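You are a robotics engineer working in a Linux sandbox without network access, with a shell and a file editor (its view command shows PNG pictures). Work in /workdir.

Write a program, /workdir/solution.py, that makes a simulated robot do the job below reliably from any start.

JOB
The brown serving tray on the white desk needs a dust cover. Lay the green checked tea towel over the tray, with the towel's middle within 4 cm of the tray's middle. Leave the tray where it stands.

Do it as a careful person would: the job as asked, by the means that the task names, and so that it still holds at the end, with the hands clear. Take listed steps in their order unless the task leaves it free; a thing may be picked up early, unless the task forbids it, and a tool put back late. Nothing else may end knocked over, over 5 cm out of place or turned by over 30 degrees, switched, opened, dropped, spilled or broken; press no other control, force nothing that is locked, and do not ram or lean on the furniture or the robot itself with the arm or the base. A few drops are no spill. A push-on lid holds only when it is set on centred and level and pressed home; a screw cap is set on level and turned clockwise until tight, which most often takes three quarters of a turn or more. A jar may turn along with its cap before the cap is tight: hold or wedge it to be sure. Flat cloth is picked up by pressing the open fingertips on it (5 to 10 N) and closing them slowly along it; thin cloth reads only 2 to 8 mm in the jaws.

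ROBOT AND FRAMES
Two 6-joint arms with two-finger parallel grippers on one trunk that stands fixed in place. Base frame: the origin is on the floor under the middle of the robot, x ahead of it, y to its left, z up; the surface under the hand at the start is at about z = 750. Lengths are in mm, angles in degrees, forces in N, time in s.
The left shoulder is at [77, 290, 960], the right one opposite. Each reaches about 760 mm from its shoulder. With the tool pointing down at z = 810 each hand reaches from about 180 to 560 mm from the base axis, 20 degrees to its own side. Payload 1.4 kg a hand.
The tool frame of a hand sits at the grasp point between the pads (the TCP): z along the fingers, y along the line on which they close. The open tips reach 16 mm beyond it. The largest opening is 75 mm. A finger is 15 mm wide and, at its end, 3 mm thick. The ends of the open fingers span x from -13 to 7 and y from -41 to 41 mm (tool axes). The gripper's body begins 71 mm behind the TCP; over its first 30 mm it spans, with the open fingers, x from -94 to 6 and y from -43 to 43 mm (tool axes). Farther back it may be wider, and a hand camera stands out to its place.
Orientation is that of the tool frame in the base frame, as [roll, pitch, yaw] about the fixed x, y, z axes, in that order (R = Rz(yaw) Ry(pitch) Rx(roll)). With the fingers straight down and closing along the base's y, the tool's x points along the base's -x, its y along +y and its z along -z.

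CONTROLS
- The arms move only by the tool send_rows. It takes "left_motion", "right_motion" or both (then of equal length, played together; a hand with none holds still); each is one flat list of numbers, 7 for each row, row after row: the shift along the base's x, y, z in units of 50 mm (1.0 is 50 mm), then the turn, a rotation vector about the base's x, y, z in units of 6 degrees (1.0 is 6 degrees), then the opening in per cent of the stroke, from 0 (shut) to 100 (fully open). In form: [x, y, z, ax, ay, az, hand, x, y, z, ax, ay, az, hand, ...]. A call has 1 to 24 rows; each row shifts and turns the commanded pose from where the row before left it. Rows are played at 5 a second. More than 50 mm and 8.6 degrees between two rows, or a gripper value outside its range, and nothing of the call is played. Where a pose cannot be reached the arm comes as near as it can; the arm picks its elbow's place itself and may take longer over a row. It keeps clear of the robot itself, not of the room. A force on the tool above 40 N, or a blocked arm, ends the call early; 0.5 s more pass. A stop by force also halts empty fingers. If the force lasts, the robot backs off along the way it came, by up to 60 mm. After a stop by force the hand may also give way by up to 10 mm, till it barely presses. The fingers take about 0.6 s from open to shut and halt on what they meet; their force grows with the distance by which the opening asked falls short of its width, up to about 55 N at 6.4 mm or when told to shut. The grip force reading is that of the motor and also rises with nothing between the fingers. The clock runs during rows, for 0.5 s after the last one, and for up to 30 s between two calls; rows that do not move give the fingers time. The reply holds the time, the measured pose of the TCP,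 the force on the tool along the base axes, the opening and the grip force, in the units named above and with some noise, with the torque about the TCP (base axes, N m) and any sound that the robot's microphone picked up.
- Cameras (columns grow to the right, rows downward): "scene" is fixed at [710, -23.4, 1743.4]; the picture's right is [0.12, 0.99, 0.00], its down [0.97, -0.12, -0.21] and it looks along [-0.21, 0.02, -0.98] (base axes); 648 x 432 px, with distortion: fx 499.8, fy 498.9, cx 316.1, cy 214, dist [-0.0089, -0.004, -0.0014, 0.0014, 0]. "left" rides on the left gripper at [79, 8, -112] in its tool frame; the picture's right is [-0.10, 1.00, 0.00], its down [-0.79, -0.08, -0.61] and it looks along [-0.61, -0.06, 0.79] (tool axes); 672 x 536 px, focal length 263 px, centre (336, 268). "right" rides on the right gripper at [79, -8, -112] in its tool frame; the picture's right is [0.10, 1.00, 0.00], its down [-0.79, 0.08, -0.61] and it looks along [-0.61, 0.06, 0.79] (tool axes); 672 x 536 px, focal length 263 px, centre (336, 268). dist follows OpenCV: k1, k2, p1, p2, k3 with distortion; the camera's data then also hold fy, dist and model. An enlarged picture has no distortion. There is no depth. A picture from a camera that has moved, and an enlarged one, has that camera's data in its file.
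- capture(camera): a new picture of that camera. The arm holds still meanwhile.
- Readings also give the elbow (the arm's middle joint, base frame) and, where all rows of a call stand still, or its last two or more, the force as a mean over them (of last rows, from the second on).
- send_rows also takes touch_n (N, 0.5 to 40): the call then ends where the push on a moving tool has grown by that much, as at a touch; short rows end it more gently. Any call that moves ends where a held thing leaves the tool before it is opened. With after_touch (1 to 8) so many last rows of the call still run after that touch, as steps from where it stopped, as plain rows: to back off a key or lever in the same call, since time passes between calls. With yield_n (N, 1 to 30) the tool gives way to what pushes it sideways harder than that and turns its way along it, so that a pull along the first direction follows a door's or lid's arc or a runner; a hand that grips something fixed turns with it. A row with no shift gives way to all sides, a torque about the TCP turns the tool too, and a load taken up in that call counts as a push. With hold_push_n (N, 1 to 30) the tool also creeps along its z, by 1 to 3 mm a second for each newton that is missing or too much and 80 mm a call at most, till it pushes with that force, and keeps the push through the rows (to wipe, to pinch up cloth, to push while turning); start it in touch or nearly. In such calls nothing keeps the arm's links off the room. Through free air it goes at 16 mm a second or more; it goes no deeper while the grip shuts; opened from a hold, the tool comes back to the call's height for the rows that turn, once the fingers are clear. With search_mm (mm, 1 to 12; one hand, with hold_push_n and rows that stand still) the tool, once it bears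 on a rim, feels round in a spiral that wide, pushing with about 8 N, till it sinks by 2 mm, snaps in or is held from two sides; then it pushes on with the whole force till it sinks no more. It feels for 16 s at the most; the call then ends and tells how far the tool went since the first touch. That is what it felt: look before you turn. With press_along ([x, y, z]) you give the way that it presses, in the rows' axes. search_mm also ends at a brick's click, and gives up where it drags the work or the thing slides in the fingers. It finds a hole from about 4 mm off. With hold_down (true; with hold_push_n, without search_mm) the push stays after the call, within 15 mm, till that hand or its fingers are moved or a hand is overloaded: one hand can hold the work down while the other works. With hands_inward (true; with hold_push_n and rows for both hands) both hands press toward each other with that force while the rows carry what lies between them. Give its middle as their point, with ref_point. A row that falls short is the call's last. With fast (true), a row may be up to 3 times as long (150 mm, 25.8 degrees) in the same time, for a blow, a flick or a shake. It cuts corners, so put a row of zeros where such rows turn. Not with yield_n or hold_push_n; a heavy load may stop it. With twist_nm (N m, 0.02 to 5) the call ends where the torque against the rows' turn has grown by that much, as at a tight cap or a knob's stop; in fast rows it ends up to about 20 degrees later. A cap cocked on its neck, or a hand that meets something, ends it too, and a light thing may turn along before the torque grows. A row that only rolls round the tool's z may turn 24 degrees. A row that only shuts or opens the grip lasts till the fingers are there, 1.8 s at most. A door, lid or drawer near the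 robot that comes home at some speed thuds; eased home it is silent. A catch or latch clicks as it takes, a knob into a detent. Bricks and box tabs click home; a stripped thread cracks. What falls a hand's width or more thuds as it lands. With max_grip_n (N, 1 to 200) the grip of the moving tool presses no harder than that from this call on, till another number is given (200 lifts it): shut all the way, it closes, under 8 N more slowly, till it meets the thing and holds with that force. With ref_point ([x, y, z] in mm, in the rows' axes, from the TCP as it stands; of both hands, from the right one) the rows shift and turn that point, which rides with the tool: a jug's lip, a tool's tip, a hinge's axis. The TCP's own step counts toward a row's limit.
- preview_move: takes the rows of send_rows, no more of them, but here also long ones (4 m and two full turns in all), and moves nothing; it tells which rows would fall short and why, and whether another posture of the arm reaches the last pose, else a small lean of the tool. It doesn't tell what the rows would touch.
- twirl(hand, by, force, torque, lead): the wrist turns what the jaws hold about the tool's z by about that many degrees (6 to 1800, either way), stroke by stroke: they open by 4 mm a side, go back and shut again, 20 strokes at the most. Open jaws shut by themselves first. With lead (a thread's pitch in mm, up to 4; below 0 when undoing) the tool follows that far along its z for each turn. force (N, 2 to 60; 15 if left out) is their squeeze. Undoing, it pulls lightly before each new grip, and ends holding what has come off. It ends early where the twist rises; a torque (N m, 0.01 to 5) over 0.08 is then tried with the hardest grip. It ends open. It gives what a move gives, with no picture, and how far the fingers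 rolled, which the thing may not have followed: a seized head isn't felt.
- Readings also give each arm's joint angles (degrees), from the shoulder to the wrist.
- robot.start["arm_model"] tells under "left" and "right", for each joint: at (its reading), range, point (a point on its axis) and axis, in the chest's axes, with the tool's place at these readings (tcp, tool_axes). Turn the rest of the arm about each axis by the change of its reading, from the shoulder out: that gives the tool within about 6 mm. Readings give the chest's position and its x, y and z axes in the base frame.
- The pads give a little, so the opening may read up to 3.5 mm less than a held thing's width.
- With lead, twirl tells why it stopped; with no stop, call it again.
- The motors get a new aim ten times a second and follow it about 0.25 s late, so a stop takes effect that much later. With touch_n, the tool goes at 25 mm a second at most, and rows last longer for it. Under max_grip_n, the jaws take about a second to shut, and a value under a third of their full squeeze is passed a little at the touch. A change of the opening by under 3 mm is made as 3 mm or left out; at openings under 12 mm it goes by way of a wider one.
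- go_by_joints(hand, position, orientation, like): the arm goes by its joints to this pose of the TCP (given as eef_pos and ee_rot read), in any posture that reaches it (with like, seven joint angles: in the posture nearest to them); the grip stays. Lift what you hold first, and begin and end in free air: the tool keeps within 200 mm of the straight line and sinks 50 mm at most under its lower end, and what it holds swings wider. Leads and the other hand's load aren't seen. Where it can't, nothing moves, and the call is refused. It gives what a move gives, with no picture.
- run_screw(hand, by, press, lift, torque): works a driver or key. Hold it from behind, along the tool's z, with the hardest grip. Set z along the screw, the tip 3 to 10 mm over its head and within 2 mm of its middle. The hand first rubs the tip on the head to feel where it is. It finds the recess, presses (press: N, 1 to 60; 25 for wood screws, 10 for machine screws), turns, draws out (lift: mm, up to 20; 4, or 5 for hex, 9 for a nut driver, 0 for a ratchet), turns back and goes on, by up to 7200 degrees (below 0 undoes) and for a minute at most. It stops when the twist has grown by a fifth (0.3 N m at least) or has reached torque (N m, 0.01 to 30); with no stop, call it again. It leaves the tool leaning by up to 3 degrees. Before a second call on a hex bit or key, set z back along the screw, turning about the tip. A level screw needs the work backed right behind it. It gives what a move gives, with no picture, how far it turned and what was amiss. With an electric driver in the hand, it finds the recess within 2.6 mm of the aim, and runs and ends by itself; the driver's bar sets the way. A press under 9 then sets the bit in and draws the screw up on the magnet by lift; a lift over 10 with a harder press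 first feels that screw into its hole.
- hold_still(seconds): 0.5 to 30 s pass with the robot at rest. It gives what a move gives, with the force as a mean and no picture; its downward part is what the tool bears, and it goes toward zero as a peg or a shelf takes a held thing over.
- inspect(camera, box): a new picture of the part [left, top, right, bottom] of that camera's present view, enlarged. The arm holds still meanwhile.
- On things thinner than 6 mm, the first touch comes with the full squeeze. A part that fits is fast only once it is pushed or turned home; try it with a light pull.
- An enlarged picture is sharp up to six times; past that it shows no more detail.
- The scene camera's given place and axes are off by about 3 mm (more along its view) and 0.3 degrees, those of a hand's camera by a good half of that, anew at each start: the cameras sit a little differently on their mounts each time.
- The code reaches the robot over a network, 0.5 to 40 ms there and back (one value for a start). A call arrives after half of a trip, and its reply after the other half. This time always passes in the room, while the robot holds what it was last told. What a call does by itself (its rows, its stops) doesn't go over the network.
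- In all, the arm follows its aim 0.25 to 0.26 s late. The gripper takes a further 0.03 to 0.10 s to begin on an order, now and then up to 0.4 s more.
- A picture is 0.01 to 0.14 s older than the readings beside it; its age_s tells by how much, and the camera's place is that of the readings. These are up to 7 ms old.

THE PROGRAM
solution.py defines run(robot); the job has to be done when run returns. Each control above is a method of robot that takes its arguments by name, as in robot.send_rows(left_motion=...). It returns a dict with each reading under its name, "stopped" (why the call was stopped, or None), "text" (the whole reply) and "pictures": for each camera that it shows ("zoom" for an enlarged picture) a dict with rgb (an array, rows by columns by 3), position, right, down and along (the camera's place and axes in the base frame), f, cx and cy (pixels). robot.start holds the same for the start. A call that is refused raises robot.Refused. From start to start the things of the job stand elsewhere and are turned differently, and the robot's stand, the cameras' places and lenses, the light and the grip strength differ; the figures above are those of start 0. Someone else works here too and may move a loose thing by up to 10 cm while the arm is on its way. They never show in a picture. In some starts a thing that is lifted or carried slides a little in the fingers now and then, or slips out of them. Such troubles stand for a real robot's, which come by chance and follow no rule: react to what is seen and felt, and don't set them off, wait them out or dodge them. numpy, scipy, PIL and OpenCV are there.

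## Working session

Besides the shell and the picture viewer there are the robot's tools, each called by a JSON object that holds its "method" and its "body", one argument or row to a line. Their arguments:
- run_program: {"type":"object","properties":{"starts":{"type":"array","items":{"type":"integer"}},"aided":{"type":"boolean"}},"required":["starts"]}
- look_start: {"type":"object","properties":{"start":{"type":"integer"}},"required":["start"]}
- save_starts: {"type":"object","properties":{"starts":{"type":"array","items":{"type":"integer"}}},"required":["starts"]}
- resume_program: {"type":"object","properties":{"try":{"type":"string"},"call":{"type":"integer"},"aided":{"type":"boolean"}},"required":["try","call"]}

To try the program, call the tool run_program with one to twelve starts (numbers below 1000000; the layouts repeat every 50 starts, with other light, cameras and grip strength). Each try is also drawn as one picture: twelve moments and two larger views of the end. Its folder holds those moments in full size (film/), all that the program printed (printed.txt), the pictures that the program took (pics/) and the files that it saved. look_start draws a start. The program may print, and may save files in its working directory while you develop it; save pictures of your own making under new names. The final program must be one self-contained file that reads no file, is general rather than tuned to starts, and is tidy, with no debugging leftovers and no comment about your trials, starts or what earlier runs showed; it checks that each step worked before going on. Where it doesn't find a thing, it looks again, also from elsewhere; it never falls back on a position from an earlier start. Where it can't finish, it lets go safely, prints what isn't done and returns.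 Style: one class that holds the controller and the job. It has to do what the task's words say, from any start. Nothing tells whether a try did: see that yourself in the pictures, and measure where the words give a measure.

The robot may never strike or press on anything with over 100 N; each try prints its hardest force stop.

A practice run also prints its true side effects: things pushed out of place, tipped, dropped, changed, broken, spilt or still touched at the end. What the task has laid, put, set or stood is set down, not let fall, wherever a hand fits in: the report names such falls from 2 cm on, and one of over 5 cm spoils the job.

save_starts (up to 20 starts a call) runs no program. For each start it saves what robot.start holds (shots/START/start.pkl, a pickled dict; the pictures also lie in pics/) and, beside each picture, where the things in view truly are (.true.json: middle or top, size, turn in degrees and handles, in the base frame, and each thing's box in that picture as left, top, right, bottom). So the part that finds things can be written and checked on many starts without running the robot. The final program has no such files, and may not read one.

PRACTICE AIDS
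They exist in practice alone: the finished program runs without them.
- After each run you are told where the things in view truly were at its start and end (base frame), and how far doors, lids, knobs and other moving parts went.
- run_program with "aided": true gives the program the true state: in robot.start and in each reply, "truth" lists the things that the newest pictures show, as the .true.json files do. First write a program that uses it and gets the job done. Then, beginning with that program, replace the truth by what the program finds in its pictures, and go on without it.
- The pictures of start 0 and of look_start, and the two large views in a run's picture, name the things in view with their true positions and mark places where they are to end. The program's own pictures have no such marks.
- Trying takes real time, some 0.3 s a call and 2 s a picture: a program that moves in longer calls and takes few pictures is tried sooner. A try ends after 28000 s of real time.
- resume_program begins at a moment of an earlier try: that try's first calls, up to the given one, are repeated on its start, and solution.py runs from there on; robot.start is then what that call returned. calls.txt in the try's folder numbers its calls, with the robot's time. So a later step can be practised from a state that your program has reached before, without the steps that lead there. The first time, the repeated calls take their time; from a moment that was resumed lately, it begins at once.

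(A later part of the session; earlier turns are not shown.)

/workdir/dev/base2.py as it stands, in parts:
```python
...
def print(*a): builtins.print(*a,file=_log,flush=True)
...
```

View /workdir/pics/m.png

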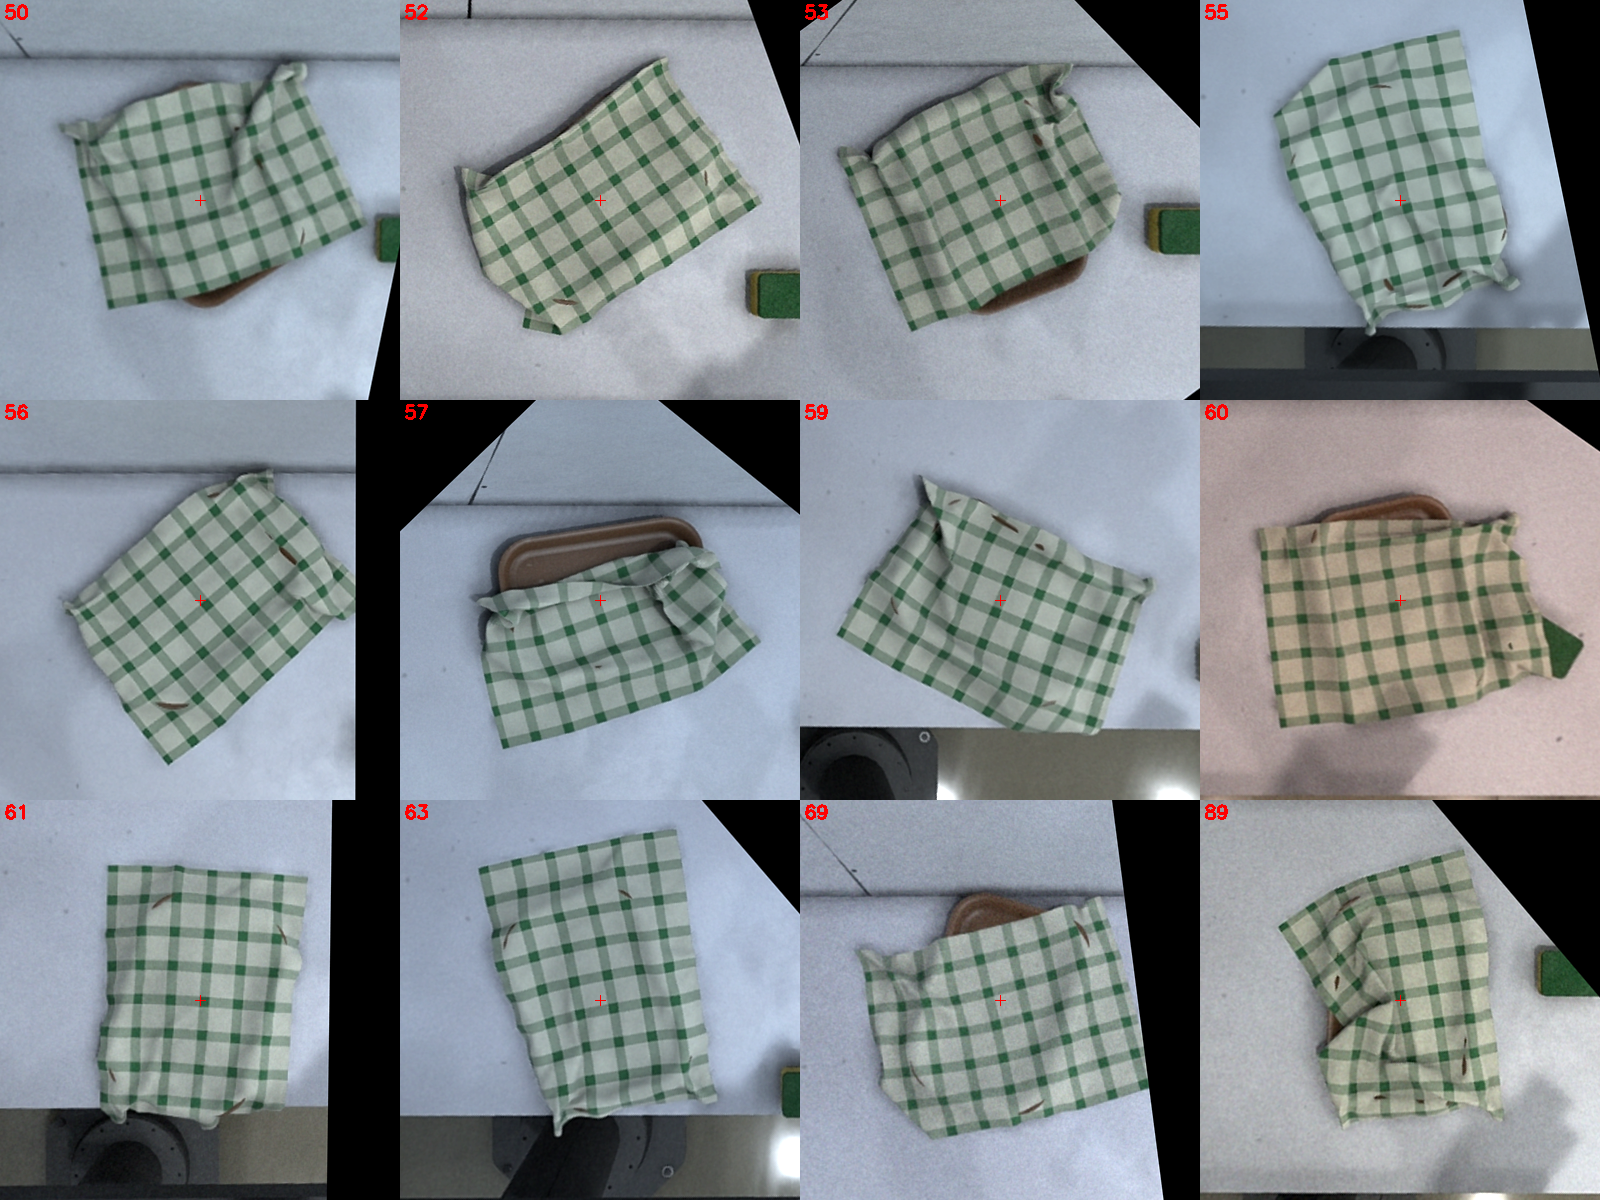

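```bash
cd /workdir
grep -v -E "^ (touch|park|let_go|rise)|^   towel" runs/020_start53/log.txt | cut -c1-250; echo; grep -v -E "^ (touch|park|let_go|rise)" runs/020_start89/log.txt | cut -c1-280 | tail -22;  python3 dev/fin.py 020 4 -2
```

```text
plan 0.219 -1 296.0 n 15 [ 687. -201.] [ 474. -258.] run 220 slack 0
plan 0.782 -1 418.0 n 15 [ 758. -213.] [ 536. -273.] run 230 slack 0
plan 0.919 1 418.0 n 20 [ 429. -333.] [ 744. -218.] run 335 slack 0
  handview left [340.  302.5] -42 guess [332.5 315. ] -46 miss [ 9.  -9.5] z 751
  handview left [335.  302.5] -42 guess [340.  302.5] -42 miss [-7.9  1.2] z 751
PRESS t=17.1 l [366. 267. 765.]  F=[ 1. -2. 11.] w=0.0 gf=38.8 tilt=1 J7=-24
corner [340.  332.5] -46 guess [332. 315.] -46 off 9
  handview left [347.5 320. ] -42 guess [340.  332.5] -46 miss [12.7 -9.5] z 751
  handview left [345.  322.5] -50 guess [347.5 320. ] -42 miss [-16.6  -1.2] z 751
  handview left [345.  317.5] -50 guess [345.  322.5] -50 miss [ 1.2 -5.2] z 751
PRESS t=47.9 l [361. 281. 765.]  F=[ 0. -0. 12.] w=0.7 gf=1.3 tilt=1 J7=-24
corner [350. 350.] -50 guess [340. 332.] -46 off 8
  handview left [352.5 337.5] -50 guess [350. 350.] -50 miss [ -0.4 -11.6] z 751
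  handview left [355.  337.5] -54 guess [352.5 337.5] -50 miss [ 1.2 -0.6] z 751
PRESS t=73.9 l [367. 291. 765.]  F=[-2. -1. 11.] w=1.3 gf=2.1 tilt=1 J7=-24
corner [332.5  65. ] 408 guess [345.  22.] 408 off 3
  handview right [327.5  65. ] 392 guess [332.5  65. ] 408 miss [  0.9 -11.5] z 752
  handview right [330.   62.5] 392 guess [327.5  65. ] 392 miss [ 1.7 -0.5] z 752
PRESS t=93.8 r [365.  93. 765.]  F=[-1.  1. 10.] w=2.4 gf=7.9 tilt=27 J7=5
 draw_near t=97.9 l [239. 286. 797.] err=[3. 1. 5.] F=[ 2.  1. -0.] w=0.8 gf=0.1 tilt=2 J7=-0
 draw_near t=97.9 r [226.  58. 796.] err=[ 4. -2.  4.] F=[ 2.  4. -1.] w=2.4 gf=8.3 tilt=20 J7=0
 make_room t=106.2 r [332. -40. 839.] err=[-3.  2. -1.] F=[ 3.  3. -2.] w=2.4 gf=8.2 tilt=21 J7=0
corner [632.5  -5. ] 530 guess [638.  38.] 498 off 54
  handview left [620.  -47.5] 506 guess [632.5  -5. ] 530 miss [-13.7 -21.1] z 758
  handview left [617.5 -62.5] 498 guess [620.  -47.5] 506 miss [ -0.8 -11.9] z 758
  handview left [610. -65.] 490 guess [617.5 -62.5] 498 miss [ 2.4 -2.4] z 759
PRESS t=135.0 l [598. -44. 768.]  F=[ 1. -1. 11.] w=2.5 gf=8.8 tilt=51 J7=16
 hang t=141.0 l [ 413.  149. 1039.] err=[-27.  12. -29.] F=[ 4. -1.  2.] w=2.5 gf=9.2 tilt=38 J7=68
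 hang t=141.0 r [ 438. -172. 1067.] err=[-2. -1. -1.] F=[-4.  0. -2.] w=2.4 gf=7.9 tilt=39 J7=-74
 hang t=142.2 l [ 439.  139. 1069.] err=[-1.  2.  1.] F=[0. 2. 1.] w=2.5 gf=8.8 tilt=41 J7=74
 hang t=142.2 r [ 440. -172. 1069.] err=[ 0. -1.  1.] F=[-2. -2. -3.] w=2.4 gf=8.2 tilt=40 J7=-74
plan 0.919 1 418.0 n 20 [ 429. -333.] [ 744. -218.] run 335 slack 0
 lay t=151.0 l [ 381. -192. 1077.] err=[ 4. -4.  9.] F=[-7.  8. -7.] w=2.5 gf=8.4 tilt=44 J7=76
 lay t=151.0 r [ 478. -463. 1065.] err=[-3. 15. -3.] F=[-1.  2. -0.] w=2.4 gf=7.9 tilt=37 J7=74
 lay t=151.8 l [ 381. -192. 1072.] err=[ 5. -4.  4.] F=[ 5. -7.  4.] w=2.5 gf=8.9 tilt=44 J7=76
 lay t=151.8 r [ 481. -468. 1062.] err=[-1. 10. -6.] F=[ 4. -0.  4.] w=2.4 gf=7.6 tilt=38 J7=75
  NOTE right hand out of reach, approached as far as the arm can: row 8 (row 8: the arm is stretched; short by 3.0 mm and 7.0 degrees) [37.3, 65.2, 0.0, 40.6, 36.8, 86.6, 76.2] [-14.2, 72.9, 0.0, 16.8, 60.0, 86.8, 25.2]
 lay t=164.1 l [656. -89. 850.] err=[-35. -15.  40.] F=[ 0. -2.  2.] w=2.5 gf=8.3 tilt=63 J7=76
 lay t=164.1 r [ 771. -380.  855.] err=[-26. -17.  45.] F=[3. 2. 1.] w=2.4 gf=8.1 tilt=69 J7=27
 lay t=167.8 l [688. -68. 799.] err=[ -3.   6. -11.] F=[-11.   4.   4.] w=2.5 gf=8.6 tilt=64 J7=78
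 lay t=167.8 r [ 797. -375.  809.] err=[  0. -11.  -1.] F=[-11.   1.   4.] w=2.4 gf=7.6 tilt=72 J7=-79
 lay t=168.7 l [691. -68. 804.] err=[-1.  6. -6.] F=[-11.   6.   2.] w=2.5 gf=8.7 tilt=65 J7=78
 lay t=168.7 r [ 797. -370.  813.] err=[ 0. -6.  3.] F=[-14.   0.   3.] w=2.3 gf=7.9 tilt=71 J7=-79
RESULT seen [13. 10.] cover 0.937 true [24.  2.] |24| open 0.82 way 1 w 418.0 n 20 al/ac 23,-6

  handview right [275. 140.] 404 guess [275. 145.] 400 miss [-3.8 -3.3] z 761
PRESS t=30.1 r [306. 174. 775.]  F=[ 1.  2. 10.] w=2.2 gf=60.2 tilt=25 J7=14
 hang t=36.7 l [ 438.  144. 1188.] err=[-2.  1. -2.] F=[ -8.   2. -10.] w=2.2 gf=59.5 tilt=44 J7=8
 hang t=36.7 r [ 440.  -37. 1194.] err=[0. 7. 4.] F=[4. 4. 6.] w=2.2 gf=59.9 tilt=52 J7=-13
   towel [464, 57, 1018] [[435, 140, 1158], [424, -52, 1184], [434, -82, 819], [439, 199, 823]] open 0.13
plan 0.979 -1 296.0 n 10 [ 698. -170.] [ 339. -233.] run 365 slack 0
  NOTE left hand out of reach, approached as far as the arm can: row 14 (row 14: the arm is stretched; short by 6.0 mm and 1.0 degrees) [28.6, 57.7, 0.0, 16.4, 14.9, 87.9, 25.6] [8.5, 36.6, 0.0, 43.3, 23.0, 93.1, -52.4]
 lay t=40.9 l [ 665.  -58. 1191.] err=[-17.  20.   1.] F=[ 3. -2.  0.] w=2.2 gf=60.4 tilt=91 J7=26
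 lay t=40.9 r [ 694. -249. 1195.] err=[-21.  12.   5.] F=[-6.  0. -3.] w=2.0 gf=59.9 tilt=77 J7=-52
  NOTE left hand out of reach, approached as far as the arm can: row 1 (row 1: the arm is stretched; short by 25.0 mm and 3.0 degrees) [28.7, 57.5, 0.0, 16.6, 14.6, 87.9, 25.6] [7.7, 41.4, 0.0, 39.1, 19.4, 93.9, -54.7]
 lay t=41.7 l [ 664.  -59. 1193.] err=[-18.  18.   3.] F=[-4.  2. -0.] w=2.2 gf=60.1 tilt=91 J7=26
 lay t=41.7 r [ 716. -258. 1192.] err=[2. 3. 2.] F=[-13.  -1.  -6.] w=2.0 gf=60.2 tilt=80 J7=-55
  NOTE left hand out of reach, approached as far as the arm can: row 2 (row 2: the arm is stretched; short by 11.0 mm and 1.0 degrees) [28.9, 59.7, 0.0, 15.1, 13.5, 87.9, 26.0] [7.5, 41.5, 0.0, 41.8, 18.5, 94.0, -54.7]
 lay t=48.9 l [ 492. -100. 1011.] err=[169.  41. 201.] F=[ 2. -0. -2.] w=2.2 gf=59.8 tilt=63 J7=30
 lay t=48.9 r [ 540. -297. 1009.] err=[185.  28. 199.] F=[ 1.  2. -2.] w=2.0 gf=60.4 tilt=61 J7=-55
 lay t=53.4 l [ 324. -142.  821.] err=[ 1. -1. 11.] F=[-4.  6.  1.] w=2.2 gf=60.2 tilt=15 J7=52
 lay t=53.4 r [ 358. -327.  816.] err=[ 3. -2.  6.] F=[-4.  1.  1.] w=2.0 gf=59.8 tilt=15 J7=-56
 lay t=54.4 l [ 322. -142.  810.] err=[-1. -1. -0.] F=[-7.  9.  1.] w=2.2 gf=60.3 tilt=14 J7=52
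 lay t=54.4 r [ 355. -326.  810.] err=[-1. -1. -0.] F=[-1. -0.  2.] w=2.0 gf=60.2 tilt=14 J7=-56
   towel [498, -204, 767] [[303, -140, 779], [340, -343, 819], [721, -293, 755], [605, -20, 752]] open 0.73
   towel [498, -201, 763] [[333, -137, 751], [321, -349, 753], [721, -292, 755], [605, -20, 752]] open 0.75
RESULT seen [12. -3.] cover 0.991 true [0. 1.] |1| open 0.75 way -1 w 296.0 n 10 al/ac 0,1
```

View /workdir/pics/m.png

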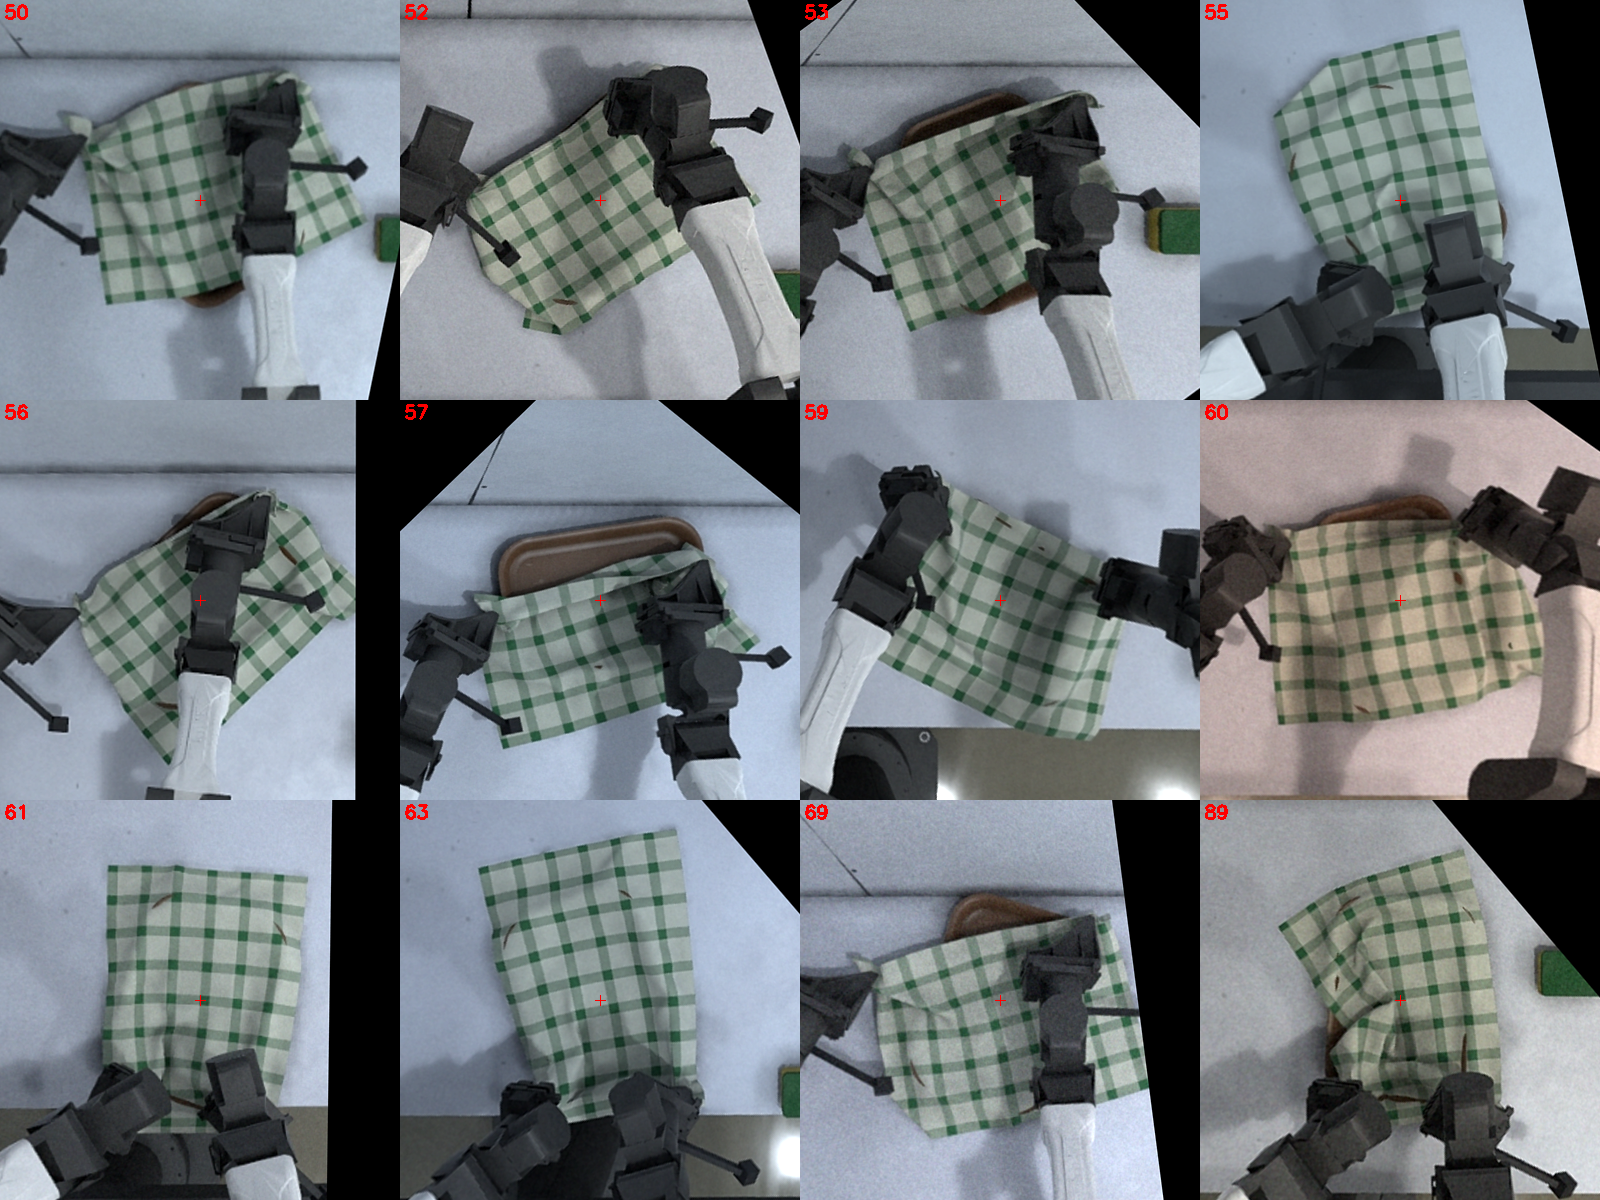

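```bash
cd /workdir && for d in runs/020_*; do echo -n "${d##*start}: "; grep -A1 PRESS $d/log.txt | grep -o -E "w=[0-9.]+ gf=[0-9.]+" | paste - - | tr '\t\n' '>|'; echo; done; grep -n -E "hold_push" runs/020_start53/calls.txt | cut -c1-140; sed -n 1,14p runs/020_start53/calls.txt | cut -c1-200; grep -E "^   towel" runs/020_start53/log.txt | cut -c1-120 | sed -n 8,16p
```

```text
50: w=2.1 gf=54.9>w=2.1 gf=55.2|w=2.1 gf=55.4>w=2.1 gf=55.0|w=1.9 gf=55.6>w=1.9 gf=55.1|
52: w=2.8 gf=6.1>w=2.0 gf=56.6|w=1.6 gf=55.6>w=1.6 gf=55.7|w=2.0 gf=7.8>w=2.0 gf=7.4|
53: w=0.0 gf=38.8>w=0.0 gf=38.9|w=0.7 gf=1.3>w=0.4 gf=0.1|w=1.3 gf=2.1>w=0.8 gf=0.1|w=2.4 gf=7.9>w=2.4 gf=8.0|w=2.5 gf=8.8>w=2.5 gf=8.8|
55: w=2.2 gf=56.8>w=2.2 gf=56.9|w=2.2 gf=57.1>w=2.2 gf=57.1|
56: w=2.0 gf=54.1>w=1.7 gf=54.2|w=2.7 gf=12.4>w=3.1 gf=12.4|w=2.4 gf=9.3>w=2.4 gf=9.2|
57: w=2.6 gf=9.3>w=2.4 gf=8.7|w=2.2 gf=60.4>w=2.2 gf=60.2|w=1.9 gf=59.7>w=1.9 gf=59.8|
59: w=2.2 gf=57.6>w=2.2 gf=57.9|w=2.2 gf=58.1>w=2.2 gf=58.1|w=2.2 gf=58.0>w=2.2 gf=58.0|
60: w=2.1 gf=52.1>w=2.1 gf=53.0|w=2.4 gf=51.7>w=2.4 gf=52.4|w=1.8 gf=52.0>w=1.8 gf=51.6|
61: w=2.1 gf=51.8>w=2.1 gf=50.5|w=2.2 gf=51.1>w=2.2 gf=51.1|
63: w=2.3 gf=52.9>w=2.3 gf=53.0|w=2.0 gf=54.1>w=2.0 gf=53.0|
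69: w=3.0 gf=6.2>w=3.0 gf=5.6|w=2.1 gf=10.8>w=2.1 gf=9.0|w=2.5 gf=7.1>w=2.5 gf=7.5|
89: w=2.2 gf=60.0>w=2.2 gf=59.4|w=2.2 gf=60.2>w=2.2 gf=60.2|
1 2.6 s send_rows
2 2.6 s capture
3 6.7 s send_rows
4 8.1 s send_rows
5 9.4 s send_rows
6 9.4 s capture
7 10.8 s send_rows
8 11.9 s send_rows
9 13.2 s send_rows
10 13.3 s capture
11 17.1 s send_rows
12 18.4 s send_rows
13 20.3 s send_rows
14 21.8 s send_rows
   towel [552, 184, 751] [[354, 343, 752], [337, 46, 751], [755, 29, 754], [760, 326, 752]] open 0.99
   towel [552, 184, 751] [[354, 343, 752], [337, 46, 751], [755, 29, 754], [760, 326, 752]] open 0.99
   towel [551, 184, 751] [[352, 343, 752], [337, 45, 751], [755, 29, 754], [760, 326, 752]] open 1.0
   towel [551, 191, 751] [[360, 358, 753], [330, 63, 751], [746, 26, 754], [767, 324, 752]] open 0.99
   towel [551, 191, 751] [[360, 358, 753], [330, 68, 751], [746, 26, 754], [767, 324, 752]] open 0.99
   towel [551, 191, 751] [[360, 358, 753], [330, 66, 751], [746, 26, 754], [767, 324, 752]] open 0.99
   towel [437, 94, 761] [[243, 162, 751], [304, -51, 827], [608, -54, 754], [634, 243, 752]] open 0.77
   towel [439, 90, 760] [[243, 162, 751], [304, -52, 828], [615, -57, 755], [635, 241, 752]] open 0.78
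   towel [441, 86, 760] [[242, 160, 751], [304, -53, 829], [620, -59, 757], [636, 238, 752]] open 0.79
```

View /workdir/runs/020_start53/film.png

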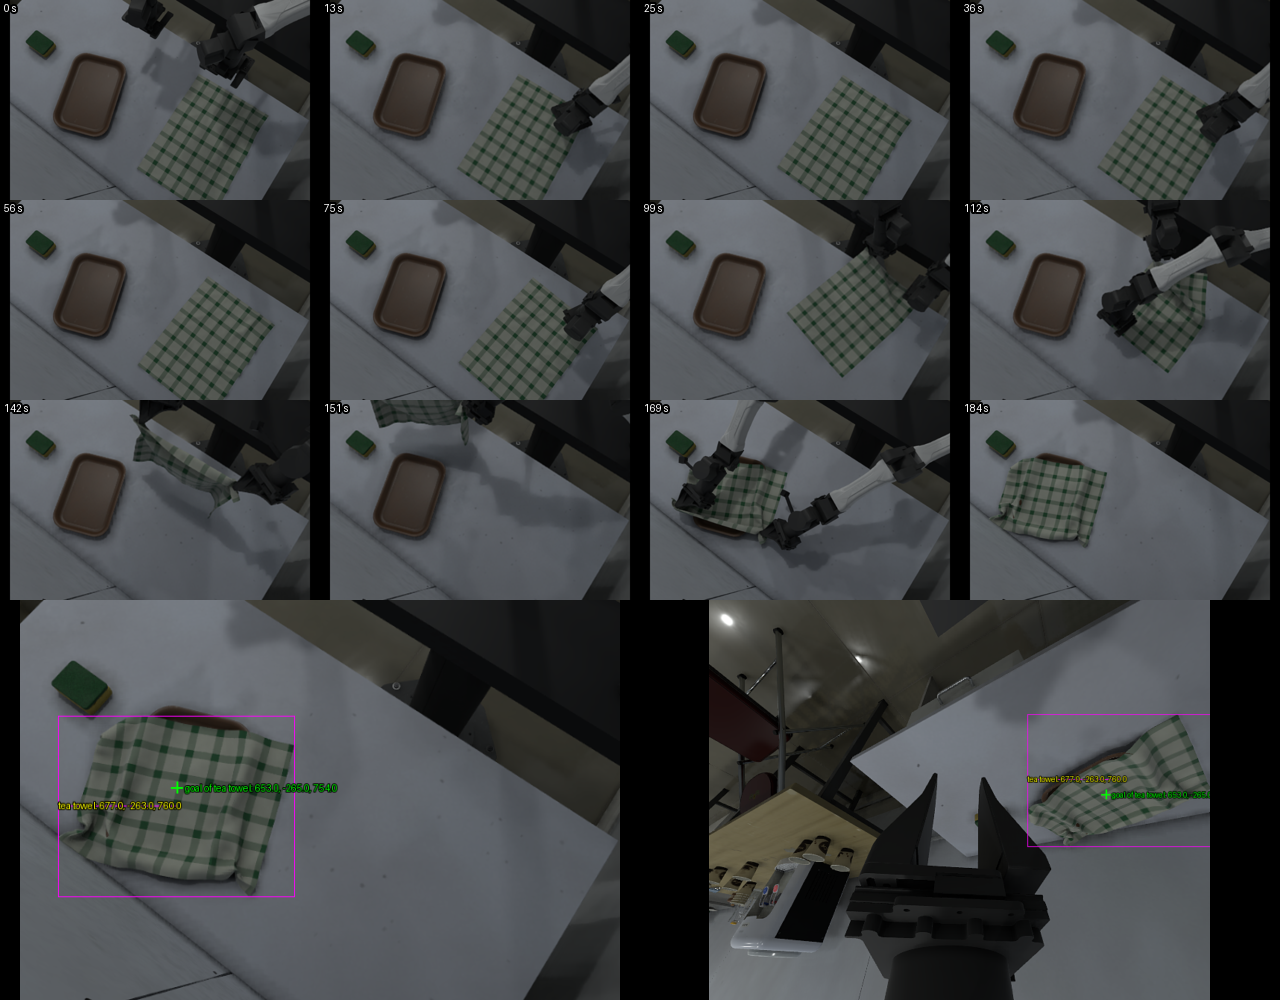

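```bash
cd /workdir && grep -E " 9[0-9]\.[0-9] s" runs/020_start53/calls.txt; cat > solution.py <<'E'
def run(robot):
    def show(t,r): print(t,r['clock'],r['right_width'],r['right_finger_force'],r['stopped'])
    show('start',robot.start)
    z=[0]*6
    show('zero',robot.send_rows(right_motion=z+[0]+z+[0]))
    show('200',robot.send_rows(right_motion=z+[0]+z+[0],max_grip_n=200))
    show('45',robot.send_rows(right_motion=z+[0]+z+[0],max_grip_n=45))
    show('200',robot.send_rows(right_motion=z+[0]+z+[0],max_grip_n=200))
    show('3',robot.send_rows(right_motion=z+[3]))
    show('0',robot.send_rows(right_motion=z+[0]))
    for k in range(8):
        robot.send_rows(left_motion=z+[18]); r=robot.send_rows(left_motion=z+[0]); print('left single',r['left_width'],r['left_finger_force'])
E
```

```text
56 93.8 s send_rows
57 95.1 s send_rows
58 97.9 s send_rows
59 99.5 s send_rows
```

{"method": "resume_program", "body": {
  "try": "020_start53",
  "call": 57
}}

```text
start 53: the program ran to its end; ended at 116 s after 22 calls; force stops 0; side effects: towel is still touched; picture: runs/021_start53/film.png
truly, at the start (base frame, mm): tea towel middle [550.0, 171.0, 751.0], its own corners [[337.0, 307.0, 752.0], [350.0, 12.0, 751.0], [766.0, 35.0, 754.0], [748.0, 332.0, 752.0]], 99% lying open; tray top [653.0, -265.0, 754.0], turned 21.0 degrees; serving tray middle [653.0, -265.0, 761.0], turned 21.0 degrees
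truly, at the end (base frame, mm): tea towel middle [528.0, 175.0, 752.0], its own corners [[328.0, 326.0, 752.0], [321.0, 51.0, 759.0], [721.0, 12.0, 754.0], [745.0, 309.0, 752.0]], 95% lying open; tray top [653.0, -265.0, 754.0], turned 21.0 degrees
start 95.1 2.4 8.0 None
zero 96.0 2.4 7.9 None
200 96.9 2.4 7.9 None
45 97.9 2.4 8.4 None
200 98.8 2.4 8.2 None
3 100.0 2.5 3.5 None
0 100.9 1.9 49.8 None
left single 0.0 38.8
left single 0.0 38.8
left single 0.0 38.5
left single 0.0 38.0
left single 0.0 38.4
left single 0.0 38.7
left single 0.0 39.2
left single 0.0 38.7
```

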